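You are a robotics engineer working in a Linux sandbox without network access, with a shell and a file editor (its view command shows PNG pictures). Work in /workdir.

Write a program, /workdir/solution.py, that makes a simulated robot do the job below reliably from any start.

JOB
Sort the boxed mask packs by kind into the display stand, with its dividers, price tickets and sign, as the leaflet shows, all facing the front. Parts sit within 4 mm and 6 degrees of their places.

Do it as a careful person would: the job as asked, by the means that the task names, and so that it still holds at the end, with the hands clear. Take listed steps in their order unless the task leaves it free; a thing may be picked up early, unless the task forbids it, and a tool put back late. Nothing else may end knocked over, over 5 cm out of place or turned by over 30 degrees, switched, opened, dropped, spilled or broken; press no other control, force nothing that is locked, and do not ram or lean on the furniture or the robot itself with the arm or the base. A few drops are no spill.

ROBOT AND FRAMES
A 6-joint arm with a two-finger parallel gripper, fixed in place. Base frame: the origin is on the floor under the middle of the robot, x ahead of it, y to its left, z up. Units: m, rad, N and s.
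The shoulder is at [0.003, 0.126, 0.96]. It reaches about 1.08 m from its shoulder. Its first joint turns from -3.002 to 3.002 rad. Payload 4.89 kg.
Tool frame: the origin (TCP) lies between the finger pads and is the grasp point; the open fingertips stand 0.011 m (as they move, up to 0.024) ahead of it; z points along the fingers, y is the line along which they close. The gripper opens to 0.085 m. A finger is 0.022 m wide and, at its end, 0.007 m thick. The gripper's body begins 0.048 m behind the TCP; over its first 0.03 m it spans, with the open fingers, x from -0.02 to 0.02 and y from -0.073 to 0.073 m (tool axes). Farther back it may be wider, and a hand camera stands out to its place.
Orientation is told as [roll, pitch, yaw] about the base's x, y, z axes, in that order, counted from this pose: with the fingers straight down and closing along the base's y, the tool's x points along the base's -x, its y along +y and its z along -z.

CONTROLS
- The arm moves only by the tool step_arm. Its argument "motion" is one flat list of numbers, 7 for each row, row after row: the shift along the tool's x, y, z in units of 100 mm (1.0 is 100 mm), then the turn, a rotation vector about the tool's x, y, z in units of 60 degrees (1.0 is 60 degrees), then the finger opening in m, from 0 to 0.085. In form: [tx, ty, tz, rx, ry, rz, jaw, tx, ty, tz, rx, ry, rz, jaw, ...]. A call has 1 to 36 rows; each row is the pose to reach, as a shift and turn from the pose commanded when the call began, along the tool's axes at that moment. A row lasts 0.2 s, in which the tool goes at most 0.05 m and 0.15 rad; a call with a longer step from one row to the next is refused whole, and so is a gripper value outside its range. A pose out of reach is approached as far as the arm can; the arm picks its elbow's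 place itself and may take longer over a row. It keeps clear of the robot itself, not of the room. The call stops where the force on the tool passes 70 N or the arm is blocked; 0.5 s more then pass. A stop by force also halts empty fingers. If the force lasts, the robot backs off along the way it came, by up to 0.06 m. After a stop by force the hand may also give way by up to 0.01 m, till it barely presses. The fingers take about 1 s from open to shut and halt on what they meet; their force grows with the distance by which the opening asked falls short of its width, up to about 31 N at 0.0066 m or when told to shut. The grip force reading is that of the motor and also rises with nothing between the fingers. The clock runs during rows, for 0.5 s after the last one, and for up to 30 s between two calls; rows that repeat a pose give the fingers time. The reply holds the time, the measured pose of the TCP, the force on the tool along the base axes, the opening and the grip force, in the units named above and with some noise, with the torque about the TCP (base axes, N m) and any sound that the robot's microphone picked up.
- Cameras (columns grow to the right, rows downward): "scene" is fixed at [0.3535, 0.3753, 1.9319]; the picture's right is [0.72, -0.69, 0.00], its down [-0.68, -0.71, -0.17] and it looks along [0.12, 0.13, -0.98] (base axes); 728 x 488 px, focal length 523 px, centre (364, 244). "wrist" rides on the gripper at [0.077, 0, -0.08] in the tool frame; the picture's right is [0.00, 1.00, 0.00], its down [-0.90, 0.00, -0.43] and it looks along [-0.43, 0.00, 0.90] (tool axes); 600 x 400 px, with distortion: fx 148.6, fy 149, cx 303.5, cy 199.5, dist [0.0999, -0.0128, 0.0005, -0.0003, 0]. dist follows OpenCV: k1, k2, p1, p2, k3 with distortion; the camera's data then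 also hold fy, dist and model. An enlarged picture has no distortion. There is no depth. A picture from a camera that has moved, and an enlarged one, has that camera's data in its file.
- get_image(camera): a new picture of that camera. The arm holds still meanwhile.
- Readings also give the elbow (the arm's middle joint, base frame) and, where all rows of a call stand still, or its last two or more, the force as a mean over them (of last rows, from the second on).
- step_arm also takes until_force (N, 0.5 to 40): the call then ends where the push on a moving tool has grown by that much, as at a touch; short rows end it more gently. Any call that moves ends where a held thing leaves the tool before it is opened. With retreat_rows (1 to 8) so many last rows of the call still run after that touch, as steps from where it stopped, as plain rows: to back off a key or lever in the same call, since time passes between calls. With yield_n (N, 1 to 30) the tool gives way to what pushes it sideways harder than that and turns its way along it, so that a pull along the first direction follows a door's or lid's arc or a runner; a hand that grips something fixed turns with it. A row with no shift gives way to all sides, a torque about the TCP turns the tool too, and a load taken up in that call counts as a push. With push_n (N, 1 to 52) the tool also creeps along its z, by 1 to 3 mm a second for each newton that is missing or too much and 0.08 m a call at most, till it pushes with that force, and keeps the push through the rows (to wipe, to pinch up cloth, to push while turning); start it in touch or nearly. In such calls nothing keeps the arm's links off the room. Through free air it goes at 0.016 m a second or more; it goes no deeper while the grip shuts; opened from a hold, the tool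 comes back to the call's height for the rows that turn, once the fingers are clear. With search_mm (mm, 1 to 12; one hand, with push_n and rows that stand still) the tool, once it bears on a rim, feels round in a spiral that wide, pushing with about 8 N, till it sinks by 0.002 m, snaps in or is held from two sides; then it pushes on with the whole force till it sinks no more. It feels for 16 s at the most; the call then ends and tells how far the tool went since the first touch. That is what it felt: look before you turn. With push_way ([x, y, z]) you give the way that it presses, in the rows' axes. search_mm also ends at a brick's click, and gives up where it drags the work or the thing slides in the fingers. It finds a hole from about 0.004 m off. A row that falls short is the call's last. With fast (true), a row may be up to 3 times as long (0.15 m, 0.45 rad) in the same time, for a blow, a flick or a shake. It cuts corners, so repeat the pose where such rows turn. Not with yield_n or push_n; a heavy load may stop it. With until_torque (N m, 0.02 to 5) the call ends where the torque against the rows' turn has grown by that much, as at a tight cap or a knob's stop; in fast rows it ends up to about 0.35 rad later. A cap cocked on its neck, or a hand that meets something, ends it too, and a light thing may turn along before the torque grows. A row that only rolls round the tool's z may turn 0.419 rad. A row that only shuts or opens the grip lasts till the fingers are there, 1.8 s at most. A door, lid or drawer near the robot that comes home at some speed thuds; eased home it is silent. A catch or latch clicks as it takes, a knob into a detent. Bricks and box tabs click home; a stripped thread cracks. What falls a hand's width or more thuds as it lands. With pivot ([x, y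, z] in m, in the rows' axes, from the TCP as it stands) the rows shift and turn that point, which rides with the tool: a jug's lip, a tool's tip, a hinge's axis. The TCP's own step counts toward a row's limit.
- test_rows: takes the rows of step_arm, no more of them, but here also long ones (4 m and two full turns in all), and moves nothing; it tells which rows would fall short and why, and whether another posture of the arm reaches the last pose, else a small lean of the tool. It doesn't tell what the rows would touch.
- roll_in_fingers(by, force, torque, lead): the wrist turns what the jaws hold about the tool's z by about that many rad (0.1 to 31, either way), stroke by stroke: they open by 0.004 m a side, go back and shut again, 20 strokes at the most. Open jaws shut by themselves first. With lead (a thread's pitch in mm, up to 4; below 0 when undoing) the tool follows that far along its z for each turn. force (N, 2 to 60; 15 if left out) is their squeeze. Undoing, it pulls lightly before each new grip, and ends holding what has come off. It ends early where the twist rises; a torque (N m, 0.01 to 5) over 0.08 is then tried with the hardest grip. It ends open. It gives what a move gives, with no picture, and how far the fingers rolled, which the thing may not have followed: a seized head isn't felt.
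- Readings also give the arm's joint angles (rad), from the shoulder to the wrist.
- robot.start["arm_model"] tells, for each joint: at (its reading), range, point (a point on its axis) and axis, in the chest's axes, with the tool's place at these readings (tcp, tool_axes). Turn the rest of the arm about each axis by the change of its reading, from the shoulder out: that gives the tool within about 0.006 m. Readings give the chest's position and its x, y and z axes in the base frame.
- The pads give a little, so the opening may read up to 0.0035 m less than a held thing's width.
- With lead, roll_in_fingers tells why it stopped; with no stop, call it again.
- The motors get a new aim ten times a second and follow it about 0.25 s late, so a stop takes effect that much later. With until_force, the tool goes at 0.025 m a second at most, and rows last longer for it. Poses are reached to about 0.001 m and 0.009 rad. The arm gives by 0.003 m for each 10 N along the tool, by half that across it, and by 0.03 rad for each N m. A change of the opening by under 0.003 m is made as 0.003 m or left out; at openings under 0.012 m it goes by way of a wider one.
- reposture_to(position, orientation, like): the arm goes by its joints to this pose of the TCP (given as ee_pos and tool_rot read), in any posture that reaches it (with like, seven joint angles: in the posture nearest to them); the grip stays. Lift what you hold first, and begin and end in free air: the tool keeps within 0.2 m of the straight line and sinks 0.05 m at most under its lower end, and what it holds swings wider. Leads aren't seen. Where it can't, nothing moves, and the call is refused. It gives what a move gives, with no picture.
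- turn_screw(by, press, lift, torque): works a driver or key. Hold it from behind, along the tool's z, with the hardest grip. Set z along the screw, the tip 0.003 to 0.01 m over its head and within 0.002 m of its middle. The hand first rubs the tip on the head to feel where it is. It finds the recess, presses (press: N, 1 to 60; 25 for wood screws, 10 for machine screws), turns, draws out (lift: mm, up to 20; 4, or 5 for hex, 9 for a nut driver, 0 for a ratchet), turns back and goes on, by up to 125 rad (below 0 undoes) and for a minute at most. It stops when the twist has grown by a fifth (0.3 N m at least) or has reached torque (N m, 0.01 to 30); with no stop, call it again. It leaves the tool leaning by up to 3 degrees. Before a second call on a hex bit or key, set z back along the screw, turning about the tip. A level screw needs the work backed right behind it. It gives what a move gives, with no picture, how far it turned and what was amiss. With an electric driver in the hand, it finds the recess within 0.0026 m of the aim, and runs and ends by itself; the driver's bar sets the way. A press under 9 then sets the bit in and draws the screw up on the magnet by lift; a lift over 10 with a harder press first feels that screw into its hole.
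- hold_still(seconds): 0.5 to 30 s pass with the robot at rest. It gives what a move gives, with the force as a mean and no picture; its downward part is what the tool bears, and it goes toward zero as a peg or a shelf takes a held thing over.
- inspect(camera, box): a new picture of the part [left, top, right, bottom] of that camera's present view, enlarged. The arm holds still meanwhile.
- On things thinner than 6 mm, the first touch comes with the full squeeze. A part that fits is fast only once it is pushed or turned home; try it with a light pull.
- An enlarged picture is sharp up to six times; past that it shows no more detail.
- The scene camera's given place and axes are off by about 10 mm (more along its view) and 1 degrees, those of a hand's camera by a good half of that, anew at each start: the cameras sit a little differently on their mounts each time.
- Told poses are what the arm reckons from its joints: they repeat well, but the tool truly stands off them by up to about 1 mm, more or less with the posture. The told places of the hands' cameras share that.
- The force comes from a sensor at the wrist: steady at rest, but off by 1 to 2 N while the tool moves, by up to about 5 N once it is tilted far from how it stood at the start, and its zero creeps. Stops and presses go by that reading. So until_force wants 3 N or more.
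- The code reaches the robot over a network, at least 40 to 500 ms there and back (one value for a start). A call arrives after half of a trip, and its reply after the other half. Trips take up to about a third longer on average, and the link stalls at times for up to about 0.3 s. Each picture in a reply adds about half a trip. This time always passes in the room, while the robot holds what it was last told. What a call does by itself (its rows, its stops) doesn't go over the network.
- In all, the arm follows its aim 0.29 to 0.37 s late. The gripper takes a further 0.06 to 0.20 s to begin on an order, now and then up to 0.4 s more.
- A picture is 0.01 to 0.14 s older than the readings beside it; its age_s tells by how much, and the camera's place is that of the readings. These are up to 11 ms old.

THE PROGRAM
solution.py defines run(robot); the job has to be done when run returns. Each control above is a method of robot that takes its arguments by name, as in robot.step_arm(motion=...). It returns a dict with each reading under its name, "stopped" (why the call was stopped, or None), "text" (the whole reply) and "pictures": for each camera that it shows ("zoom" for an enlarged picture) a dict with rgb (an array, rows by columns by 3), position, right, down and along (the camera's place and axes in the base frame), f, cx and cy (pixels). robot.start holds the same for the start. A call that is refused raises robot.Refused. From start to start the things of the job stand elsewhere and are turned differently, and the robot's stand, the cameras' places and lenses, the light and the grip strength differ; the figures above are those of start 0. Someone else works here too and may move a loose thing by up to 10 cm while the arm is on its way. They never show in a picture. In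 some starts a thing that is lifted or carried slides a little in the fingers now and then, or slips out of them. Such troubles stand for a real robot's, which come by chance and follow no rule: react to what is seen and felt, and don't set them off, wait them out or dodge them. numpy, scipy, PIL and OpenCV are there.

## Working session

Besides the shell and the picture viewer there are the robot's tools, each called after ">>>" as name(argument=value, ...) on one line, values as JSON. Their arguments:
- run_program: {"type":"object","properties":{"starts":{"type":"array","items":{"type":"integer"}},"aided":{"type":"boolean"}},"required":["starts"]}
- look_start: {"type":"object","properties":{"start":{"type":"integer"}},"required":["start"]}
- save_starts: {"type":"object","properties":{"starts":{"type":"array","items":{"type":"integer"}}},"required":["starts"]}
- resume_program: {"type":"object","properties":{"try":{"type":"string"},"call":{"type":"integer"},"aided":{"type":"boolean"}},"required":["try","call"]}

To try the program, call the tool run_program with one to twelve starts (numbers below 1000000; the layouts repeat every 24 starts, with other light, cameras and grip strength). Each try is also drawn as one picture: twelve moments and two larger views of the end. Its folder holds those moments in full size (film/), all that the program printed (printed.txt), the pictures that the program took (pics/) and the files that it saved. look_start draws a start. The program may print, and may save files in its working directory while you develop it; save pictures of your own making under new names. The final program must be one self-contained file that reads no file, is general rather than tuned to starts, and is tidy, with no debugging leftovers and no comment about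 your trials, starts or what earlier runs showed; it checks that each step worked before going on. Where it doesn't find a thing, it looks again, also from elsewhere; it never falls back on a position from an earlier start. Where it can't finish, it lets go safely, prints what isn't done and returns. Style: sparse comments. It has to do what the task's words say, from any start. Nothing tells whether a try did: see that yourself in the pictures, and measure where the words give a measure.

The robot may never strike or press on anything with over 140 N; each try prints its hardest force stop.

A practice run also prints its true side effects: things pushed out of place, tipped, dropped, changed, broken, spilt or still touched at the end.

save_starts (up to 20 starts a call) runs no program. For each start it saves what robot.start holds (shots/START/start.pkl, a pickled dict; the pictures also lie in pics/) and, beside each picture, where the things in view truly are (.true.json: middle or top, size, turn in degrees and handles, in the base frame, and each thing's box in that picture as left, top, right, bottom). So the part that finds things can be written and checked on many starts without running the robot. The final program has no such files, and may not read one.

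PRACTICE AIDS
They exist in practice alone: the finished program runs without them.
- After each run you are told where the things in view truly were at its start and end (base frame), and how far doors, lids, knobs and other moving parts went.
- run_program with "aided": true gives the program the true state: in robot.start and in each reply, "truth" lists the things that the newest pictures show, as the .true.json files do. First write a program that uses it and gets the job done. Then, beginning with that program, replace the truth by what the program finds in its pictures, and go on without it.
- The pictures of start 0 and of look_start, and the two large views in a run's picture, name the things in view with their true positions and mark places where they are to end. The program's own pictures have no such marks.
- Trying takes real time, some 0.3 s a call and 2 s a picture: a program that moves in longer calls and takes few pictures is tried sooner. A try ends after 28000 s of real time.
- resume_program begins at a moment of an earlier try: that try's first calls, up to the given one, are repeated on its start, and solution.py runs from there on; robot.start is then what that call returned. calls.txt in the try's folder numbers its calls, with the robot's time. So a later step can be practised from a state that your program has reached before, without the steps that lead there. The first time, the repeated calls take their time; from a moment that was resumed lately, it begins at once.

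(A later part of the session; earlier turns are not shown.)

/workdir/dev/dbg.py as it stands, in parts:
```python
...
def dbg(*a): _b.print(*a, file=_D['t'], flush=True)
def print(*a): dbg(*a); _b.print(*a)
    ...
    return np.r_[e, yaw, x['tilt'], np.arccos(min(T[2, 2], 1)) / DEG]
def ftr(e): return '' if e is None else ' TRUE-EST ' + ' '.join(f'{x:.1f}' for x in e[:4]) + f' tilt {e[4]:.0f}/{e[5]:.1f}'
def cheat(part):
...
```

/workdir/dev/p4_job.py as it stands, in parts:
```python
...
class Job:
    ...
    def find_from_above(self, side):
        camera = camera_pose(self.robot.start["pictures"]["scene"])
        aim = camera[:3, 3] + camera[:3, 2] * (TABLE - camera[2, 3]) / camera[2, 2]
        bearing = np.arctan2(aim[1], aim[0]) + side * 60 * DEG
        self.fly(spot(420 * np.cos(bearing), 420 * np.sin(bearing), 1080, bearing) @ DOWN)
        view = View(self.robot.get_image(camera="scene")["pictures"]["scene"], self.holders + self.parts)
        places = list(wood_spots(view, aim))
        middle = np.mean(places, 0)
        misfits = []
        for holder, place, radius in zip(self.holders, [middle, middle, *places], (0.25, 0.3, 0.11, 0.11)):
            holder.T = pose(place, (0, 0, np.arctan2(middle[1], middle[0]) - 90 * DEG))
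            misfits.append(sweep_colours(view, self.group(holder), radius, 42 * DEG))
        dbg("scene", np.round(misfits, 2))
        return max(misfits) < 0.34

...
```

>>> run_program(starts=[2,3,4,5,6,7,8,9], aided=true)

```text
start 2: the program ran to its end; ended at 655 s after 283 calls; force stops 0; side effects: mask display does not stay where it was left; picture: runs/015_start2/film.png
truly, at the start (base frame, m): mask display stand middle [0.382, 0.68, 0.835], turned -42.0 degrees; lane divider middle [0.168, 0.637, 0.803], turned -138.0 degrees; lane divider middle [0.248, 0.547, 0.803], turned -138.0 degrees; lane divider middle [0.328, 0.458, 0.803], turned -138.0 degrees; black price ticket middle [0.25, 0.489, 0.769], turned -48.0 degrees; green price ticket middle [0.129, 0.622, 0.769], turned -48.0 degrees; white price ticket middle [0.31, 0.422, 0.769], turned -48.0 degrees; pink price ticket middle [0.19, 0.556, 0.769], turned -48.0 degrees; mask sign middle [0.276, 0.573, 0.791], turned -48.0 degrees; boxed kids mask pack middle [0.058, 0.776, 0.811], turned -36.0 degrees; boxed cloth mask pack middle [0.083, 0.811, 0.811], turned -36.0 degrees; boxed pale mask pack middle [0.108, 0.846, 0.811], turned -36.0 degrees; boxed cloth mask pack middle [0.133, 0.881, 0.811], turned 144.0 degrees; boxed kids mask pack middle [0.158, 0.916, 0.811], turned -36.0 degrees; boxed cloth mask pack middle [0.184, 0.951, 0.811], turned -36.0 degrees; boxed pink mask pack middle [0.492, 0.363, 0.811], turned -44.0 degrees
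truly, at the end (base frame, m): mask display stand middle [0.381, 0.68, 0.835], turned -42.0 degrees; lane divider middle [0.306, 0.75, 0.804], turned -42.0 degrees; lane divider middle [0.382, 0.682, 0.804], turned -42.0 degrees; black price ticket middle [0.211, 0.721, 0.772], turned -42.0 degrees; green price ticket middle [0.287, 0.653, 0.772], turned -42.0 degrees; white price ticket middle [0.363, 0.585, 0.772], turned -42.0 degrees; mask sign middle [0.435, 0.741, 0.948], turned -42.0 degrees; boxed kids mask pack middle [0.346, 0.717, 0.837], turned -42.0 degrees; boxed cloth mask pack middle [0.294, 0.812, 0.859], turned -42.0 degrees; boxed pale mask pack middle [0.421, 0.649, 0.837], turned -42.0 degrees; boxed cloth mask pack middle [0.244, 0.756, 0.815], turned -42.0 degrees; boxed kids mask pack middle [0.32, 0.688, 0.815], turned -42.0 degrees; boxed cloth mask pack middle [0.269, 0.784, 0.837], turned -42.0 degrees; boxed pink mask pack middle [0.523, 0.609, 0.859], turned -42.0 degrees; boxed pale mask pack middle [0.395, 0.62, 0.815], turned -42.0 degrees; boxed kids mask pack middle [0.369, 0.745, 0.859], turned -42.0 degrees
the arm was stopped on its way
the arm was stopped on its way
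the arm was stopped on its way
the arm was stopped on its way
GAVE UP: a sign could not be placed
real 782s cpu 37s calls 283 views 72 robot time 655.2

start 3: the program ran to its end; ended at 678 s after 302 calls; force stops 0; side effects: md sign is still touched; picture: runs/015_start3/film.png
truly, at the start (base frame, m): mask display stand middle [0.528, 0.602, 0.835], turned -42.0 degrees; lane divider middle [0.297, 0.562, 0.803], turned -135.0 degrees; lane divider middle [0.381, 0.476, 0.803], turned -135.0 degrees; lane divider middle [0.466, 0.391, 0.803], turned -135.0 degrees; black price ticket middle [0.386, 0.418, 0.769], turned -45.0 degrees; green price ticket middle [0.259, 0.546, 0.769], turned -45.0 degrees; white price ticket middle [0.449, 0.354, 0.769], turned -45.0 degrees; pink price ticket middle [0.323, 0.482, 0.769], turned -45.0 degrees; mask sign middle [0.408, 0.503, 0.791], turned -45.0 degrees; boxed kids mask pack middle [0.195, 0.713, 0.811], turned -38.0 degrees; boxed cloth mask pack middle [0.222, 0.747, 0.811], turned -38.0 degrees; boxed pale mask pack middle [0.249, 0.78, 0.811], turned -38.0 degrees; boxed cloth mask pack middle [0.276, 0.814, 0.811], turned 142.0 degrees; boxed kids mask pack middle [0.302, 0.848, 0.811], turned -38.0 degrees; boxed cloth mask pack middle [0.329, 0.881, 0.811], turned -38.0 degrees; boxed pink mask pack middle [0.62, 0.29, 0.811], turned -51.0 degrees
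truly, at the end (base frame, m): mask display stand middle [0.515, 0.588, 0.849], turned -42.0 degrees; lane divider middle [0.444, 0.662, 0.819], turned -42.0 degrees; lane divider middle [0.52, 0.594, 0.819], turned -42.0 degrees; black price ticket middle [0.353, 0.638, 0.772], turned -42.0 degrees; green price ticket middle [0.43, 0.57, 0.772], turned -42.0 degrees; pink price ticket middle [0.344, 0.507, 0.766], turned -42.0 degrees; mask sign middle [0.551, 0.632, 0.975], turned -42.0 degrees; boxed kids mask pack middle [0.495, 0.643, 0.88], turned -42.0 degrees; boxed cloth mask pack middle [0.419, 0.711, 0.88], turned -42.0 degrees; boxed pale mask pack middle [0.572, 0.575, 0.88], turned -42.0 degrees; boxed cloth mask pack middle [0.377, 0.666, 0.823], turned -42.0 degrees; boxed kids mask pack middle [0.453, 0.597, 0.823], turned -42.0 degrees; boxed cloth mask pack middle [0.397, 0.687, 0.851], turned -42.0 degrees; boxed pink mask pack middle [0.647, 0.508, 0.88], turned -42.0 degrees; boxed pale mask pack middle [0.529, 0.528, 0.823], turned -42.0 degrees; boxed kids mask pack middle [0.473, 0.618, 0.851], turned -42.0 degrees
the arm was stopped on its way down
GAVE UP: a ticket is lost
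the arm was stopped on its way down
GAVE UP: a ticket is lost
the arm was stopped on its way up
GAVE UP: a ticket is lost
the arm was stopped on its way up
the arm was stopped on its way
the arm was stopped on its way
the arm was stopped on its way
GAVE UP: a sign could not be placed
real 801s cpu 37s calls 302 views 79 robot time 678.1

start 4: the program ran to its end; ended at 687 s after 281 calls; force stops 0; side effects: none; picture: runs/015_start4/film.png
truly, at the start (base frame, m): mask display stand middle [0.417, 0.641, 0.835], turned -52.0 degrees; lane divider middle [0.156, 0.568, 0.803], turned -137.0 degrees; lane divider middle [0.238, 0.481, 0.803], turned -137.0 degrees; lane divider middle [0.321, 0.393, 0.803], turned -137.0 degrees; black price ticket middle [0.242, 0.422, 0.769], turned -47.0 degrees; green price ticket middle [0.118, 0.553, 0.769], turned -47.0 degrees; white price ticket middle [0.303, 0.356, 0.769], turned -47.0 degrees; pink price ticket middle [0.18, 0.487, 0.769], turned -47.0 degrees; mask sign middle [0.266, 0.507, 0.791], turned -47.0 degrees; boxed kids mask pack middle [0.023, 0.733, 0.811], turned -44.0 degrees; boxed cloth mask pack middle [0.053, 0.763, 0.811], turned -44.0 degrees; boxed pale mask pack middle [0.084, 0.794, 0.811], turned -44.0 degrees; boxed cloth mask pack middle [0.114, 0.825, 0.811], turned 136.0 degrees; boxed kids mask pack middle [0.144, 0.855, 0.811], turned -44.0 degrees; boxed cloth mask pack middle [0.174, 0.886, 0.811], turned -44.0 degrees; boxed pink mask pack middle [0.49, 0.295, 0.811], turned -53.0 degrees
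truly, at the end (base frame, m): mask display stand middle [0.417, 0.641, 0.835], turned -52.0 degrees; lane divider middle [0.355, 0.723, 0.804], turned -52.0 degrees; black price ticket middle [0.256, 0.711, 0.772], turned -52.0 degrees; green price ticket middle [0.319, 0.63, 0.772], turned -52.0 degrees; pink price ticket middle [0.445, 0.47, 0.772], turned -52.0 degrees; mask sign middle [0.481, 0.692, 0.947], turned -52.0 degrees; boxed kids mask pack middle [0.388, 0.683, 0.837], turned -52.0 degrees; boxed cloth mask pack middle [0.354, 0.787, 0.859], turned -52.0 degrees; boxed pale mask pack middle [0.452, 0.602, 0.837], turned -52.0 degrees; boxed cloth mask pack middle [0.294, 0.74, 0.815], turned -52.0 degrees; boxed kids mask pack middle [0.358, 0.66, 0.815], turned -52.0 degrees; boxed cloth mask pack middle [0.325, 0.765, 0.837], turned -52.0 degrees; boxed pink mask pack middle [0.544, 0.546, 0.859], turned -52.0 degrees; boxed pale mask pack middle [0.419, 0.58, 0.815], turned -52.0 degrees; boxed kids mask pack middle [0.417, 0.707, 0.859], turned -52.0 degrees; boxed pink mask pack middle [0.514, 0.523, 0.837], turned -52.0 degrees
the arm was stopped on its way
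the arm was stopped on its way
the arm was stopped on its way
the arm was stopped on its way
GAVE UP: a sign could not be placed
real 802s cpu 36s calls 281 views 72 robot time 686.6

start 5: the program ran to its end; ended at 2 s after 1 calls; force stops 0; side effects: none; picture: runs/015_start5/film.png
truly, at the start (base frame, m): mask display stand middle [0.442, 0.671, 0.835], turned -46.0 degrees; lane divider middle [0.205, 0.608, 0.803], turned -135.0 degrees; lane divider middle [0.29, 0.523, 0.803], turned -135.0 degrees; lane divider middle [0.375, 0.438, 0.803], turned -135.0 degrees; black price ticket middle [0.295, 0.465, 0.769], turned -45.0 degrees; green price ticket middle [0.168, 0.592, 0.769], turned -45.0 degrees; white price ticket middle [0.359, 0.401, 0.769], turned -45.0 degrees; pink price ticket middle [0.231, 0.528, 0.769], turned -45.0 degrees; mask sign middle [0.317, 0.55, 0.791], turned -45.0 degrees; boxed kids mask pack middle [0.065, 0.765, 0.811], turned -53.0 degrees; boxed cloth mask pack middle [0.099, 0.791, 0.811], turned -53.0 degrees; boxed pale mask pack middle [0.134, 0.817, 0.811], turned -53.0 degrees; boxed cloth mask pack middle [0.168, 0.843, 0.811], turned 127.0 degrees; boxed kids mask pack middle [0.202, 0.869, 0.811], turned -53.0 degrees; boxed cloth mask pack middle [0.236, 0.895, 0.811], turned -53.0 degrees; boxed pink mask pack middle [0.514, 0.326, 0.811], turned -42.0 degrees
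truly, at the end (base frame, m): mask display stand middle [0.442, 0.671, 0.835], turned -46.0 degrees; lane divider middle [0.205, 0.608, 0.803], turned -135.0 degrees; lane divider middle [0.29, 0.523, 0.803], turned -135.0 degrees; lane divider middle [0.375, 0.438, 0.803], turned -135.0 degrees; black price ticket middle [0.295, 0.465, 0.769], turned -45.0 degrees; green price ticket middle [0.168, 0.592, 0.769], turned -45.0 degrees; white price ticket middle [0.359, 0.401, 0.769], turned -45.0 degrees; pink price ticket middle [0.231, 0.528, 0.769], turned -45.0 degrees; mask sign middle [0.317, 0.55, 0.791], turned -45.0 degrees; boxed kids mask pack middle [0.065, 0.765, 0.811], turned -53.0 degrees; boxed cloth mask pack middle [0.099, 0.791, 0.811], turned -53.0 degrees; boxed pale mask pack middle [0.134, 0.817, 0.811], turned -53.0 degrees; boxed cloth mask pack middle [0.168, 0.843, 0.811], turned 127.0 degrees; boxed kids mask pack middle [0.202, 0.869, 0.811], turned -53.0 degrees; boxed cloth mask pack middle [0.236, 0.895, 0.811], turned -53.0 degrees; boxed pink mask pack middle [0.514, 0.326, 0.811], turned -42.0 degrees
t(420 * np.cos(bearing), 420 * np.sin(bearing), 1080, bearing) @ DOWN)
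    ~~~~~~~~^^^^^^^^^^^^^^^^^^^^^^^^^^^^^^^^^^^^^^^^^^^^^^^^^^^^^^^^^^^^^^^^^^^^^^^^^^
  File "solution.py", line 766, in fly
    raise Trouble("the arm was stopped on its way")
<run_path>.Trouble: the arm was stopped on its way

real 2s cpu 0s calls 1 views 0 robot time 2.3

start 6: the program ran to its end; ended at 2 s after 1 calls; force stops 0; side effects: none; picture: runs/015_start6/film.png
truly, at the start (base frame, m): mask display stand middle [0.489, 0.58, 0.835], turned -48.0 degrees; lane divider middle [0.269, 0.538, 0.803], turned -138.0 degrees; lane divider middle [0.348, 0.448, 0.803], turned -138.0 degrees; lane divider middle [0.428, 0.358, 0.803], turned -138.0 degrees; black price ticket middle [0.35, 0.389, 0.769], turned -48.0 degrees; green price ticket middle [0.23, 0.524, 0.769], turned -48.0 degrees; white price ticket middle [0.409, 0.322, 0.769], turned -48.0 degrees; pink price ticket middle [0.29, 0.457, 0.769], turned -48.0 degrees; mask sign middle [0.377, 0.473, 0.791], turned -48.0 degrees; boxed kids mask pack middle [0.147, 0.682, 0.811], turned -50.0 degrees; boxed cloth mask pack middle [0.18, 0.71, 0.811], turned -50.0 degrees; boxed pale mask pack middle [0.213, 0.737, 0.811], turned -50.0 degrees; boxed cloth mask pack middle [0.246, 0.764, 0.811], turned 130.0 degrees; boxed kids mask pack middle [0.28, 0.792, 0.811], turned -50.0 degrees; boxed cloth mask pack middle [0.313, 0.819, 0.811], turned -50.0 degrees; boxed pink mask pack middle [0.601, 0.236, 0.811], turned -46.0 degrees
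truly, at the end (base frame, m): mask display stand middle [0.489, 0.58, 0.835], turned -48.0 degrees; lane divider middle [0.269, 0.538, 0.803], turned -138.0 degrees; lane divider middle [0.348, 0.448, 0.803], turned -138.0 degrees; lane divider middle [0.428, 0.358, 0.803], turned -138.0 degrees; black price ticket middle [0.35, 0.389, 0.769], turned -48.0 degrees; green price ticket middle [0.23, 0.524, 0.769], turned -48.0 degrees; white price ticket middle [0.409, 0.322, 0.769], turned -48.0 degrees; pink price ticket middle [0.29, 0.457, 0.769], turned -48.0 degrees; mask sign middle [0.377, 0.473, 0.791], turned -48.0 degrees; boxed kids mask pack middle [0.147, 0.682, 0.811], turned -50.0 degrees; boxed cloth mask pack middle [0.18, 0.71, 0.811], turned -50.0 degrees; boxed pale mask pack middle [0.213, 0.737, 0.811], turned -50.0 degrees; boxed cloth mask pack middle [0.246, 0.764, 0.811], turned 130.0 degrees; boxed kids mask pack middle [0.28, 0.792, 0.811], turned -50.0 degrees; boxed cloth mask pack middle [0.313, 0.819, 0.811], turned -50.0 degrees; boxed pink mask pack middle [0.601, 0.236, 0.811], turned -46.0 degrees
t(420 * np.cos(bearing), 420 * np.sin(bearing), 1080, bearing) @ DOWN)
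    ~~~~~~~~^^^^^^^^^^^^^^^^^^^^^^^^^^^^^^^^^^^^^^^^^^^^^^^^^^^^^^^^^^^^^^^^^^^^^^^^^^
  File "solution.py", line 766, in fly
    raise Trouble("the arm was stopped on its way")
<run_path>.Trouble: the arm was stopped on its way

real 2s cpu 0s calls 1 views 0 robot time 1.9

start 7: the program ran to its end; ended at 659 s after 283 calls; force stops 0; side effects: none; picture: runs/015_start7/film.png
truly, at the start (base frame, m): mask display stand middle [0.534, 0.624, 0.835], turned -48.0 degrees; lane divider middle [0.323, 0.583, 0.803], turned -134.0 degrees; lane divider middle [0.409, 0.499, 0.803], turned -134.0 degrees; lane divider middle [0.494, 0.415, 0.803], turned -134.0 degrees; black price ticket middle [0.414, 0.44, 0.769], turned -44.0 degrees; green price ticket middle [0.286, 0.566, 0.769], turned -44.0 degrees; white price ticket middle [0.479, 0.377, 0.769], turned -44.0 degrees; pink price ticket middle [0.35, 0.503, 0.769], turned -44.0 degrees; mask sign middle [0.435, 0.526, 0.791], turned -44.0 degrees; boxed kids mask pack middle [0.181, 0.728, 0.811], turned -49.0 degrees; boxed cloth mask pack middle [0.213, 0.756, 0.811], turned -49.0 degrees; boxed pale mask pack middle [0.246, 0.784, 0.811], turned -49.0 degrees; boxed cloth mask pack middle [0.279, 0.812, 0.811], turned 131.0 degrees; boxed kids mask pack middle [0.311, 0.84, 0.811], turned -49.0 degrees; boxed cloth mask pack middle [0.344, 0.868, 0.811], turned -49.0 degrees; boxed pink mask pack middle [0.633, 0.255, 0.811], turned -38.0 degrees
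truly, at the end (base frame, m): mask display stand middle [0.534, 0.624, 0.835], turned -48.0 degrees; lane divider middle [0.467, 0.701, 0.804], turned -48.0 degrees; lane divider middle [0.605, 0.55, 0.804], turned -48.0 degrees; lane divider middle [0.536, 0.625, 0.804], turned -48.0 degrees; black price ticket middle [0.37, 0.682, 0.772], turned -48.0 degrees; green price ticket middle [0.439, 0.606, 0.772], turned -48.0 degrees; white price ticket middle [0.507, 0.53, 0.772], turned -48.0 degrees; mask sign middle [0.595, 0.679, 0.947], turned -47.0 degrees; boxed kids mask pack middle [0.531, 0.69, 0.859], turned -48.0 degrees; boxed cloth mask pack middle [0.462, 0.766, 0.859], turned -48.0 degrees; boxed pale mask pack middle [0.599, 0.614, 0.859], turned -48.0 degrees; boxed cloth mask pack middle [0.405, 0.714, 0.815], turned -48.0 degrees; boxed kids mask pack middle [0.474, 0.638, 0.815], turned -48.0 degrees; boxed cloth mask pack middle [0.434, 0.74, 0.837], turned -48.0 degrees; boxed pink mask pack middle [0.668, 0.539, 0.859], turned -48.0 degrees; boxed pale mask pack middle [0.543, 0.562, 0.815], turned -48.0 degrees
the arm was stopped on its way
the arm was stopped on its way
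the arm was stopped on its way
the arm was stopped on its way
GAVE UP: a sign could not be placed
real 767s cpu 37s calls 283 views 72 robot time 659.5

start 8: the program ran to its end; ended at 697 s after 286 calls; force stops 0; side effects: none; picture: runs/015_start8/film.png
truly, at the start (base frame, m): mask display stand middle [0.558, 0.585, 0.835], turned -46.0 degrees; lane divider middle [0.346, 0.537, 0.803], turned -135.0 degrees; lane divider middle [0.431, 0.453, 0.803], turned -135.0 degrees; lane divider middle [0.516, 0.368, 0.803], turned -135.0 degrees; black price ticket middle [0.436, 0.394, 0.769], turned -45.0 degrees; green price ticket middle [0.309, 0.521, 0.769], turned -45.0 degrees; white price ticket middle [0.5, 0.33, 0.769], turned -45.0 degrees; pink price ticket middle [0.373, 0.457, 0.769], turned -45.0 degrees; mask sign middle [0.458, 0.479, 0.791], turned -45.0 degrees; boxed kids mask pack middle [0.229, 0.682, 0.811], turned -39.0 degrees; boxed cloth mask pack middle [0.256, 0.715, 0.811], turned -39.0 degrees; boxed pale mask pack middle [0.283, 0.749, 0.811], turned -39.0 degrees; boxed cloth mask pack middle [0.31, 0.782, 0.811], turned 141.0 degrees; boxed kids mask pack middle [0.336, 0.816, 0.811], turned -39.0 degrees; boxed cloth mask pack middle [0.363, 0.85, 0.811], turned -39.0 degrees; boxed pink mask pack middle [0.652, 0.232, 0.811], turned -45.0 degrees
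truly, at the end (base frame, m): mask display stand middle [0.558, 0.585, 0.835], turned -45.0 degrees; lane divider middle [0.488, 0.659, 0.804], turned -45.0 degrees; lane divider middle [0.631, 0.514, 0.804], turned -45.0 degrees; lane divider middle [0.559, 0.587, 0.804], turned -45.0 degrees; black price ticket middle [0.392, 0.635, 0.772], turned -45.0 degrees; green price ticket middle [0.463, 0.562, 0.772], turned -45.0 degrees; white price ticket middle [0.534, 0.49, 0.772], turned -45.0 degrees; pink price ticket middle [0.398, 0.481, 0.766], turned -44.0 degrees; mask sign middle [0.616, 0.643, 0.947], turned -45.0 degrees; boxed kids mask pack middle [0.551, 0.649, 0.859], turned -45.0 degrees; boxed cloth mask pack middle [0.479, 0.722, 0.859], turned -45.0 degrees; boxed pale mask pack middle [0.623, 0.578, 0.859], turned -45.0 degrees; boxed cloth mask pack middle [0.425, 0.669, 0.815], turned -45.0 degrees; boxed kids mask pack middle [0.497, 0.595, 0.815], turned -45.0 degrees; boxed cloth mask pack middle [0.453, 0.695, 0.837], turned -45.0 degrees; boxed pink mask pack middle [0.696, 0.504, 0.859], turned -45.0 degrees
the arm was stopped on its way up
the arm was stopped on its way up
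GAVE UP: a ticket is lost
the arm was stopped on its way
the arm was stopped on its way
the arm was stopped on its way
the arm was stopped on its way
GAVE UP: a sign could not be placed
real 826s cpu 37s calls 286 views 73 robot time 697.3

start 9: the program ran to its end; ended at 694 s after 301 calls; force stops 0; side effects: none; picture: runs/015_start9/film.png
truly, at the start (base frame, m): mask display stand middle [0.451, 0.678, 0.835], turned -42.0 degrees; lane divider middle [0.231, 0.629, 0.803], turned -134.0 degrees; lane divider middle [0.317, 0.545, 0.803], turned -134.0 degrees; lane divider middle [0.403, 0.461, 0.803], turned -134.0 degrees; black price ticket middle [0.323, 0.486, 0.769], turned -44.0 degrees; green price ticket middle [0.194, 0.612, 0.769], turned -44.0 degrees; white price ticket middle [0.387, 0.424, 0.769], turned -44.0 degrees; pink price ticket middle [0.258, 0.549, 0.769], turned -44.0 degrees; mask sign middle [0.343, 0.572, 0.791], turned -44.0 degrees; boxed kids mask pack middle [0.132, 0.778, 0.811], turned -45.0 degrees; boxed cloth mask pack middle [0.163, 0.809, 0.811], turned -45.0 degrees; boxed pale mask pack middle [0.193, 0.839, 0.811], turned -45.0 degrees; boxed cloth mask pack middle [0.223, 0.87, 0.811], turned 135.0 degrees; boxed kids mask pack middle [0.254, 0.9, 0.811], turned -45.0 degrees; boxed cloth mask pack middle [0.284, 0.931, 0.811], turned -45.0 degrees; boxed pink mask pack middle [0.576, 0.344, 0.811], turned -36.0 degrees
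truly, at the end (base frame, m): mask display stand middle [0.451, 0.678, 0.835], turned -42.0 degrees; lane divider middle [0.376, 0.748, 0.804], turned -42.0 degrees; lane divider middle [0.452, 0.679, 0.804], turned -43.0 degrees; lane divider middle [0.528, 0.61, 0.804], turned -43.0 degrees; black price ticket middle [0.281, 0.72, 0.772], turned -42.0 degrees; green price ticket middle [0.359, 0.655, 0.772], turned -42.0 degrees; white price ticket middle [0.431, 0.582, 0.772], turned -42.0 degrees; pink price ticket middle [0.507, 0.514, 0.772], turned -42.0 degrees; mask sign middle [0.506, 0.738, 0.947], turned -42.0 degrees; boxed kids mask pack middle [0.414, 0.714, 0.837], turned -42.0 degrees; boxed cloth mask pack middle [0.366, 0.81, 0.859], turned -42.0 degrees; boxed pale mask pack middle [0.49, 0.647, 0.837], turned -42.0 degrees; boxed cloth mask pack middle [0.312, 0.755, 0.815], turned -42.0 degrees; boxed kids mask pack middle [0.388, 0.687, 0.815], turned -42.0 degrees; boxed cloth mask pack middle [0.34, 0.782, 0.837], turned -42.0 degrees; boxed pink mask pack middle [0.592, 0.605, 0.859], turned -42.0 degrees
the arm was stopped on its way up
the arm was stopped on its way
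the arm was stopped on its way
the arm was stopped on its way
the arm was stopped on its way
GAVE UP: a sign could not be placed
real 821s cpu 38s calls 301 views 77 robot time 693.5
```

```bash
cd /workdir
cat > dev/odd.py <<'E'
# odd.py RUN [starts]: unusual lines of each dbg.txt
import sys,glob,re
for f in sorted(glob.glob(f'/workdir/runs/{sys.argv[1]}_start*/dbg.txt'),key=lambda f:int(re.search(r'start(\d+)',f)[1])):
    s=re.search(r'start(\d+)',f)[1]
    if sys.argv[2:] and s not in sys.argv[2:]: continue
    print('#',s); head=None; last=None
    for l in open(f):
        l=l.rstrip()
        if l.startswith('==='): head=l; continue
        m=re.search(r'align \w+ f=\d+\] (\d\.\d+)',l)
        if 'sweep_colours' in l or l.startswith(('grip','mount','scene','[','real','    ','  File')) or (m and float(m[1])>0.6): continue
        if l.startswith('seated'):
            v=[float(x) for x in re.findall(r'-?[\d.]+(?:e[+-]\d+)?',l)]
            if abs(v[2])<2.5 and max(map(abs,v[6:9]))<6: continue
        l=l.replace('the force on the tool changed by as much as was asked','FORCE').replace('TRUE-EST','T-E').split('; the commanded')[0]
        if l.startswith('   HELD'):
            v=[float(x) for x in l.split('T-E')[1].split()[:3]]
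            if last and max(abs(a-b) for a,b in zip(v,last))<2.5: continue
            last=v
        if head: print(head[:60]); head=None; last=last if l.startswith('   HELD') else None
        print(l[:150])
E
python dev/odd.py 015 2 3 5 6 8 9
```

```text
# 2
=== pack cloth [-153.  -35.    8.] grasp [ 0.  0. -1.] -1.0
   HELD t=170.4 w=0.0175 z=0.210  T-E 0.7 0.8 -3.2 0.5 tilt 1/0.5
   <call 68 t=179.9 F=[-0.2, 0.1, 1.7] stopped in row 34: FORCE
   HELD t=179.9 w=0.0175 z=0.016  T-E 0.3 0.4 -9.0 0.5 tilt 0/0.1
seated [ 1.1  0.4  8.1  0.2 -0.2 -0.3] [-0.2  0.1  1.7]  T-E 0.3 0.4 -9.0 0.5 tilt 0/0.1
=== pack kids [-51.  41.  52.] grasp [ 0.  0. -1.] -1.0
   HELD t=314.6 w=0.0175 z=0.210  T-E 2.4 -87.4 -206.2 0.3 tilt 0/0.3
   HELD t=317.6 w=0.0175 z=0.208  T-E 0.3 -37.4 -178.5 -0.1 tilt 0/0.2
   HELD t=319.6 w=0.0175 z=0.153  T-E 0.1 -37.5 -123.3 0.4 tilt 0/0.2
   HELD t=326.4 w=0.0175 z=0.053  T-E 1.7 -36.9 -23.1 -0.1 tilt 0/0.4
=== pack pale [ 51. -35.   8.] grasp [ 0.  0. -1.] -1.0
   HELD t=348.2 w=0.0175 z=0.210  T-E -1.8 42.6 -206.5 -179.9 tilt 0/0.2
   HELD t=355.3 w=0.0175 z=0.210  T-E -105.4 88.8 -180.7 -20.0 tilt 0/0.1
   HELD t=357.0 w=0.0175 z=0.210  T-E -101.6 37.8 -180.9 0.3 tilt 0/0.1
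   HELD t=359.2 w=0.0175 z=0.120  T-E -100.9 36.5 -91.0 0.3 tilt 0/0.1
   HELD t=366.7 w=0.0175 z=0.009  T-E -100.7 -0.1 -1.7 0.3 tilt 0/0.1
=== pack pale [51. 41. 52.] grasp [ 0.  0. -1.] -1.0
   HELD t=409.7 w=0.0175 z=0.210  T-E 3.0 -172.5 -206.5 0.3 tilt 0/0.1
   HELD t=412.0 w=0.0175 z=0.211  T-E 0.9 -36.2 -181.8 0.3 tilt 0/0.1
   HELD t=413.9 w=0.0175 z=0.152  T-E 1.4 -36.4 -122.2 -0.2 tilt 0/0.1
   HELD t=420.7 w=0.0175 z=0.052  T-E 1.4 -36.8 -23.1 -0.2 tilt 0/0.1
=== pack pink [153. -35.   8.] grasp [ 0.  0. -1.] -1.0
   HELD t=435.5 w=0.0175 z=0.210  T-E 3.5 -215.4 -206.1 0.3 tilt 0/0.2
   HELD t=437.6 w=0.0175 z=0.210  T-E -100.8 38.9 -180.9 0.4 tilt 0/0.1
   HELD t=439.7 w=0.0175 z=0.121  T-E -101.5 38.1 -91.8 0.4 tilt 0/0.1
   <call 180 t=447.3 F=[-0.2, 0.2, 1.1] stopped in row 34: FORCE
   HELD t=447.3 w=0.0175 z=0.014  T-E -100.2 39.1 15.3 -0.1 tilt 0/0.2
seated [-0.7  0.   5.4  0.2  0.1  0.3] [-0.2  0.2  1.1]  T-E -100.2 39.1 15.3 -0.1 tilt 0/0.2
=== pack pink [153.   3.  30.] grasp [ 0.  0. -1.] -1.0
   HELD t=461.4 w=0.0175 z=0.210  T-E 3.0 -128.6 -206.6 0.4 tilt 0/0.2
   HELD t=463.4 w=0.0175 z=0.209  T-E -101.4 1.8 -179.6 0.1 tilt 0/0.2
   HELD t=465.3 w=0.0175 z=0.140  T-E -101.2 -2.1 -109.9 0.6 tilt 0/0.4
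   <call 192 t=472.6 F=[-0.1, 0.5, 1.6] stopped in row 33: FORCE
   HELD t=472.6 w=0.0175 z=0.037  T-E -99.9 0.4 -8.4 0.1 tilt 0/0.3
seated [-1.   0.1  6.4  0.   0.2  0.2] [-0.1  0.5  1.6]  T-E -99.9 0.4 -8.4 0.1 tilt 0/0.3
=== ticket kids [-51. -81.  10.] grasp [ 0.    0.15 -0.99] -
   HELD t=550.9 w=0.064 z=0.009  T-E 2.1 1.8 1.2 0.2 tilt 0/0.4
=== sign sign [  0.  82. 164.] grasp [ 0.  0. -1.] -1.0
the arm was stopped on its way
=== sign sign [  0.  82. 164.] grasp [ 0.  0. -1.] -1.0
the arm was stopped on its way
=== sign sign [  0.  82. 164.] grasp [ 0.  0. -1.] -1.0
the arm was stopped on its way
=== sign sign [  0.  82. 164.] grasp [ 0.  0. -1.] -1.0
the arm was stopped on its way
GAVE UP: a sign could not be placed
# 3
=== pack cloth [-153.  -35.    8.] grasp [ 0.  0. -1.] -1.0
   HELD t=169.2 w=0.0178 z=0.210  T-E -1.4 -0.4 -2.6 0.0 tilt 0/0.2
   <call 68 t=177.8 F=[-0.3, -0.2, -0.2] stopped in row 21: FORCE
seated [-0.9 -1.4 55.2 -0.2  0.3 -0.2] [-0.3 -0.2 -0.2]  T-E -3.0 -1.3 -2.0 0.8 tilt 2/0.5
   cheat  T-E -3.2 -0.8 -1.8 -0.3 tilt 2/0.5
   after  T-E -0.0 -0.8 0.0 -0.3 tilt 2/0.5
   <call 77 t=191.6 F=[0.4, -0.2, -0.7] stopped in row 22: FORCE
   HELD t=191.6 w=0.0181 z=0.060  T-E -1.5 -1.1 0.6 0.3 tilt 4/0.3
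seated [ 0.  -0.7 51.4 -0.1  0.1  0.4] [ 0.4 -0.2 -0.7]  T-E -1.5 -1.1 0.6 0.3 tilt 4/0.3
   cheat  T-E -1.3 -0.6 0.5 0.2 tilt 4/0.4
   after  T-E 0.0 -0.6 -0.0 0.2 tilt 4/4.4
=== pack kids [-51.   3.  30.] grasp [ 0.  0. -1.] -1.0
   HELD t=312.1 w=0.0178 z=0.210  T-E 1.5 -86.3 -206.8 -0.2 tilt 0/0.3
   HELD t=315.0 w=0.0178 z=0.210  T-E -100.7 39.1 -158.9 -0.6 tilt 0/0.2
   HELD t=317.0 w=0.0178 z=0.140  T-E -0.4 -39.5 -132.3 -0.1 tilt 0/0.2
   HELD t=324.3 w=0.0178 z=0.030  T-E -1.4 -39.6 -22.6 -0.6 tilt 0/0.2
=== pack pale [ 51. -35.   8.] grasp [ 0.  0. -1.] -1.0
   HELD t=372.7 w=0.0178 z=0.210  T-E -0.8 42.4 -206.1 179.2 tilt 0/0.1
   HELD t=379.9 w=0.0178 z=0.210  T-E -95.9 112.5 -157.9 -15.3 tilt 0/0.3
   HELD t=381.4 w=0.0178 z=0.210  T-E -100.4 74.2 -158.5 -0.6 tilt 0/0.2
   HELD t=383.6 w=0.0178 z=0.121  T-E -101.2 75.5 -69.8 -0.1 tilt 0/0.2
   HELD t=391.1 w=0.0178 z=0.008  T-E -102.7 -2.5 -2.0 -0.1 tilt 0/0.6
=== pack pale [51.  3. 30.] grasp [ 0.  0. -1.] -1.0
   HELD t=405.3 w=0.0178 z=0.210  T-E 1.9 -171.6 -206.8 -0.1 tilt 0/0.2
   HELD t=407.8 w=0.0178 z=0.211  T-E -100.2 37.2 -159.5 -0.4 tilt 0/0.2
   HELD t=409.8 w=0.0178 z=0.139  T-E -100.8 37.1 -88.3 -0.4 tilt 0/0.2
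   HELD t=417.1 w=0.0178 z=0.031  T-E -101.3 37.1 20.4 -0.4 tilt 0/0.2
=== pack pink [153. -35.   8.] grasp [ 0.  0. -1.] -1.0
   HELD t=458.4 w=0.0178 z=0.210  T-E -0.1 -218.3 -203.9 -0.7 tilt 0/0.9
   HELD t=460.3 w=0.0178 z=0.210  T-E -101.9 75.0 -158.2 0.7 tilt 0/0.2
   HELD t=462.4 w=0.0178 z=0.121  T-E -101.2 74.4 -69.7 0.7 tilt 0/0.1
   HELD t=470.0 w=0.0178 z=0.009  T-E -101.2 74.6 42.6 0.7 tilt 0/0.2
=== pack pink [153.   3.  30.] grasp [ 0.  0. -1.] -1.0
   HELD t=483.5 w=0.0178 z=0.210  T-E 0.5 -132.4 -206.0 -0.6 tilt 0/0.3
   HELD t=486.2 w=0.0178 z=0.210  T-E -101.3 37.4 -159.2 0.9 tilt 0/0.5
   HELD t=488.1 w=0.0178 z=0.140  T-E -102.7 36.2 -88.1 0.9 tilt 0/0.3
   HELD t=495.4 w=0.0178 z=0.031  T-E -100.5 35.5 19.8 0.9 tilt 0/0.3
=== ticket cloth [-153.  -81.   10.] grasp [ 0.    0.15 -0.9
   <call 233 t=545.7 F=[0.1, 0.6, -0.2] stopped in row 8: the held thing left the tool
   HELD t=545.7 w=0.0503 z=0.073  T-E -0.7 -0.9 -62.9 0.0 tilt 1/0.3
the arm was stopped on its way down
   [v65 align ticket22 f=406] 0.09 d=2.5 2.5 3.6 -4.6 -0.0 0.1
GAVE UP: a ticket is lost
=== ticket kids [-51. -81.  10.] grasp [ 0.    0.15 -0.99] -
   <call 244 t=567.9 F=[0.4, 0.8, 0.1] stopped in row 9: the held thing left the tool
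   HELD t=567.9 w=0.0503 z=0.050  T-E 1.7 -1.6 -40.4 -0.2 tilt 2/0.4
the arm was stopped on its way down
   [v68 align ticket20 f=406] 0.19 d=2.3 2.2 4.0 -4.9 0.5 0.0
GAVE UP: a ticket is lost
=== ticket pink [153. -81.  10.] grasp [ 0.    0.15 -0.99] -
   <call 264 t=610.1 F=[0.0, 0.6, -0.6] heard: thud | stopped in row 10: the held thing left the tool
   HELD t=610.1 w=0.0503 z=0.210  T-E -2.2 30.7 -205.9 3.5 tilt 90/0.4
the arm was stopped on its way up
   [v73 align ticket21 f=408] 0.39 d=3.1 -0.6 0.0 0.9 -3.4 0.8
GAVE UP: a ticket is lost
=== sign sign [  0.  82. 164.] grasp [ 0.  0. -1.] -1.0
   <call 272 t=624.6 F=[0.4, 0.9, -0.9] heard: thud | stopped in row 9: the held thing left the tool
   HELD t=624.6 w=0.0 z=0.209  T-E 0.1 1.8 -199.6 0.3 tilt 4/0.1
the arm was stopped on its way up
=== sign sign [  0.  82. 164.] grasp [ 0.  0. -1.] -1.0
the arm was stopped on its way
=== sign sign [  0.  82. 164.] grasp [ 0.  0. -1.] -1.0
the arm was stopped on its way
=== sign sign [  0.  82. 164.] grasp [ 0.  0. -1.] -1.0
the arm was stopped on its way
GAVE UP: a sign could not be placed
# 5
   <call 1 t=2.3 F=[0.1, 0.0, -0.2] out of reach, approached as far as the arm can: row 8 (row 8: the arm would meet the robot's body; short by 0.039 
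t(420 * np.cos(bearing), 420 * np.sin(bearing), 1080, bearing) @ DOWN)
<run_path>.Trouble: the arm was stopped on its way

# 6
   <call 1 t=1.9 F=[0.1, 0.2, 0.3] out of reach, approached as far as the arm can: row 6 (row 6: the arm would meet the robot's body; short by 0.022 m
t(420 * np.cos(bearing), 420 * np.sin(bearing), 1080, bearing) @ DOWN)
<run_path>.Trouble: the arm was stopped on its way

# 8
=== divider divider [-102.    3.    8.] grasp [ 0.  0. -1.] 
   HELD t=75.0 w=0.0027 z=0.210  T-E -0.5 0.6 -3.1 -0.5 tilt 3/0.2
seated [ 0.4  0.4  2.8  0.1 -0.3  0.2] [ 0.3 -0.5  5.2]  T-E 1.3 -0.2 -2.8 -0.3 tilt 1/0.2
=== pack kids [-51.   3.  30.] grasp [ 0.  0. -1.] -1.0
   HELD t=297.4 w=0.0176 z=0.210  T-E -0.1 -84.5 -206.3 -0.6 tilt 0/0.1
   HELD t=300.4 w=0.0176 z=0.210  T-E -101.0 42.2 -158.0 -0.6 tilt 0/0.1
   HELD t=302.7 w=0.0176 z=0.141  T-E 0.1 -39.1 -132.8 -0.1 tilt 0/0.6
   <call 116 t=310.2 F=[0.8, 0.2, 0.1] stopped in row 33: FORCE
   HELD t=310.2 w=0.0176 z=0.036  T-E 2.7 -38.6 -28.2 -0.1 tilt 0/0.5
seated [-2.2  0.8  4.8 -0.   0.5 -0.2] [0.8 0.2 0.1]  T-E 2.7 -38.6 -28.2 -0.1 tilt 0/0.5
=== pack pale [ 51. -35.   8.] grasp [ 0.  0. -1.] -1.0
   <call 137 t=359.9 F=[0.3, -0.2, -0.4] stopped in row 5: the held thing left the tool
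   HELD t=359.9 w=0.0137 z=0.108  T-E 1.1 43.0 -104.1 179.3 tilt 0/0.4
the arm was stopped on its way up
=== pack pale [ 51. -35.   8.] grasp [ 0.  0. -1.] -1.0
   HELD t=380.5 w=0.0176 z=0.209  T-E 1.5 41.9 -206.1 178.4 tilt 0/0.3
   HELD t=387.7 w=0.0176 z=0.211  T-E -86.3 140.8 -160.3 -25.4 tilt 0/0.1
   HELD t=389.7 w=0.0176 z=0.210  T-E -100.3 77.5 -158.4 -0.5 tilt 0/0.0
   HELD t=392.3 w=0.0176 z=0.121  T-E -100.7 76.6 -71.0 -0.1 tilt 0/0.6
   HELD t=399.9 w=0.0176 z=0.010  T-E -100.7 1.8 -2.6 -0.1 tilt 0/0.3
=== pack pale [51.  3. 30.] grasp [ 0.  0. -1.] -1.0
   HELD t=415.7 w=0.0176 z=0.210  T-E -0.4 -171.4 -205.9 -0.3 tilt 0/0.2
   HELD t=418.3 w=0.0176 z=0.210  T-E -98.7 40.9 -159.6 -0.4 tilt 0/0.5
   HELD t=420.6 w=0.0176 z=0.139  T-E -100.7 39.8 -88.4 -0.3 tilt 0/0.4
   HELD t=428.1 w=0.0176 z=0.031  T-E -102.3 -35.9 -23.3 -0.3 tilt 0/0.3
=== pack pink [153. -35.   8.] grasp [ 0.  0. -1.] -1.0
   HELD t=472.9 w=0.0176 z=0.210  T-E -2.7 -212.9 -206.5 -0.8 tilt 0/0.1
   HELD t=475.1 w=0.0176 z=0.210  T-E -101.9 76.6 -158.8 0.7 tilt 0/0.1
   HELD t=477.6 w=0.0176 z=0.121  T-E -101.4 77.0 -70.7 0.7 tilt 0/0.6
   <call 187 t=485.0 F=[0.8, 0.5, 0.5] stopped in row 33: FORCE
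   HELD t=485.0 w=0.0176 z=0.020  T-E -101.1 78.3 31.4 0.3 tilt 0/0.2
seated [-0.1  0.2 11.6 -0.3 -0.   0.3] [0.8 0.5 0.5]  T-E -101.1 78.3 31.4 0.3 tilt 0/0.2
=== pack pink [153.   3.  30.] grasp [ 0.  0. -1.] -1.0
   HELD t=500.9 w=0.0176 z=0.210  T-E -0.1 -127.9 -207.0 -0.7 tilt 0/0.1
   HELD t=502.9 w=0.0176 z=0.210  T-E -102.4 38.8 -157.6 0.8 tilt 0/0.5
   HELD t=505.2 w=0.0176 z=0.139  T-E -101.8 39.0 -88.4 0.8 tilt 0/0.5
   HELD t=512.6 w=0.0176 z=0.030  T-E -101.9 40.7 20.7 0.5 tilt 0/0.3
=== ticket pink [153. -81.  10.] grasp [ 0.    0.15 -0.99] -
   <call 255 t=641.1 F=[0.2, -0.2, -0.8] heard: thud | stopped in row 10: the held thing left the tool
   HELD t=641.1 w=0.0517 z=0.210  T-E 1.8 35.2 -205.9 0.3 tilt 90/0.6
the arm was stopped on its way up
   [v69 align ticket21 f=406] 0.49 d=2.4 0.3 0.5 -0.7 -1.2 -0.0
GAVE UP: a ticket is lost
=== sign sign [  0.  82. 164.] grasp [ 0.  0. -1.] -1.0
the arm was stopped on its way
=== sign sign [  0.  82. 164.] grasp [ 0.  0. -1.] -1.0
the arm was stopped on its way
=== sign sign [  0.  82. 164.] grasp [ 0.  0. -1.] -1.0
the arm was stopped on its way
=== sign sign [  0.  82. 164.] grasp [ 0.  0. -1.] -1.0
the arm was stopped on its way
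GAVE UP: a sign could not be placed
# 9
=== divider divider [0. 3. 8.] grasp [ 0.  0. -1.] -1.0
   HELD t=100.0 w=0.0029 z=0.210  T-E -0.0 0.6 -2.7 -0.5 tilt 4/0.3
seated [ 1.8 -0.2  2.9 -0.2 -0.8 -0.1] [1.5 1.3 4.6]  T-E 0.6 0.4 -2.0 -0.3 tilt 2/1.0
=== pack cloth [-153.  -35.    8.] grasp [ 0.  0. -1.] -1.0
   HELD t=164.7 w=0.0175 z=0.211  T-E 0.2 -0.9 -5.4 0.1 tilt 7/7.2
   <call 68 t=182.3 F=[0.4, 0.0, 1.3] stopped in row 34: FORCE
seated [-0.7 -1.3  5.7 -0.2  0.   0.3] [0.4 0.  1.3]  T-E -0.6 1.0 -5.6 0.4 tilt 0/0.3
=== pack cloth [-153.    3.   30.] grasp [-0.43  0.   -0.9 ]
   <call 81 t=211.3 F=[0.6, 0.3, -0.2] stopped in row 14: FORCE
   HELD t=211.3 w=0.0179 z=0.108  T-E 3.3 0.4 -6.6 -0.4 tilt 6/0.2
seated [-0.7  0.1 78.  -0.1  0.1 -0. ] [ 0.6  0.3 -0.2]  T-E 3.3 0.4 -6.6 -0.4 tilt 6/0.2
   cheat  T-E 3.1 0.1 -6.4 -0.5 tilt 6/0.2
   after  T-E 0.0 0.1 0.0 -0.5 tilt 6/6.1
=== pack kids [-51.   3.  30.] grasp [ 0.  0. -1.] -1.0
   <call 123 t=305.0 F=[0.6, -0.2, -0.2] stopped in row 9: the held thing left the tool
   HELD t=305.0 w=0.0137 z=0.206  T-E 0.5 0.3 -202.3 -0.1 tilt 0/0.3
the arm was stopped on its way up
=== pack kids [-51.  41.  52.] grasp [ 0.  0. -1.] -1.0
   HELD t=350.8 w=0.0175 z=0.210  T-E 0.0 -87.0 -206.1 0.4 tilt 0/0.3
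   HELD t=353.7 w=0.0175 z=0.209  T-E -0.3 -37.8 -179.7 0.4 tilt 0/0.3
   HELD t=355.7 w=0.0175 z=0.153  T-E -0.7 -38.8 -123.4 0.4 tilt 0/0.1
   HELD t=362.5 w=0.0175 z=0.053  T-E 0.3 -39.2 -23.1 0.9 tilt 0/0.7
=== pack pale [ 51. -35.   8.] grasp [ 0.  0. -1.] -1.0
   HELD t=384.9 w=0.0175 z=0.210  T-E 1.0 41.8 -206.7 -179.9 tilt 0/0.1
   HELD t=391.9 w=0.0175 z=0.210  T-E -99.1 117.9 -180.8 -30.2 tilt 0/0.1
   HELD t=394.0 w=0.0175 z=0.210  T-E -103.0 37.0 -180.8 0.8 tilt 0/0.2
   HELD t=396.2 w=0.0175 z=0.121  T-E -103.7 35.6 -91.8 0.8 tilt 0/0.3
   HELD t=403.7 w=0.0175 z=0.009  T-E -103.2 0.9 -1.9 -0.7 tilt 0/0.4
=== pack pale [51. 41. 52.] grasp [ 0.  0. -1.] -1.0
   HELD t=445.8 w=0.0175 z=0.209  T-E 2.4 -170.1 -206.8 0.1 tilt 0/0.5
   HELD t=448.4 w=0.0175 z=0.210  T-E -1.2 -37.5 -179.9 -0.6 tilt 0/0.2
   HELD t=450.4 w=0.0175 z=0.153  T-E 0.5 -39.7 -123.1 -0.1 tilt 0/0.6
   <call 186 t=457.2 F=[0.3, 0.0, 0.6] stopped in row 30: FORCE
   HELD t=457.2 w=0.0175 z=0.058  T-E -0.9 -38.1 -28.8 -0.1 tilt 0/0.2
seated [ 1.   0.4  4.8 -0.  -0.3 -0.2] [0.3 0.  0.6]  T-E -0.9 -38.1 -28.8 -0.1 tilt 0/0.2
=== pack pink [153. -35.   8.] grasp [ 0.  0. -1.] -1.0
   HELD t=471.8 w=0.0175 z=0.210  T-E 2.1 -212.3 -207.6 0.2 tilt 0/0.3
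   HELD t=473.7 w=0.0175 z=0.210  T-E -102.8 37.0 -180.9 -0.1 tilt 0/0.3
   HELD t=475.9 w=0.0175 z=0.122  T-E -103.7 37.5 -92.7 -0.6 tilt 0/0.3
   HELD t=483.4 w=0.0175 z=0.009  T-E -102.3 39.3 20.0 -0.6 tilt 0/0.3
=== pack pink [153.   3.  30.] grasp [ 0.  0. -1.] -1.0
   HELD t=497.4 w=0.0175 z=0.210  T-E 0.7 -129.9 -206.8 0.1 tilt 0/0.3
   HELD t=499.1 w=0.0175 z=0.210  T-E -104.0 0.3 -180.1 -0.5 tilt 0/0.2
   HELD t=501.1 w=0.0175 z=0.139  T-E -100.9 -0.6 -110.9 -0.5 tilt 0/0.6
   HELD t=508.4 w=0.0175 z=0.030  T-E -103.8 -0.6 -0.3 -0.5 tilt 0/0.2
=== sign sign [  0.  82. 164.] grasp [ 0.  0. -1.] -1.0
the arm was stopped on its way
=== sign sign [  0.  82. 164.] grasp [ 0.  0. -1.] -1.0
the arm was stopped on its way
=== sign sign [  0.  82. 164.] grasp [ 0.  0. -1.] -1.0
the arm was stopped on its way
=== sign sign [  0.  82. 164.] grasp [ 0.  0. -1.] -1.0
the arm was stopped on its way
GAVE UP: a sign could not be placed
```

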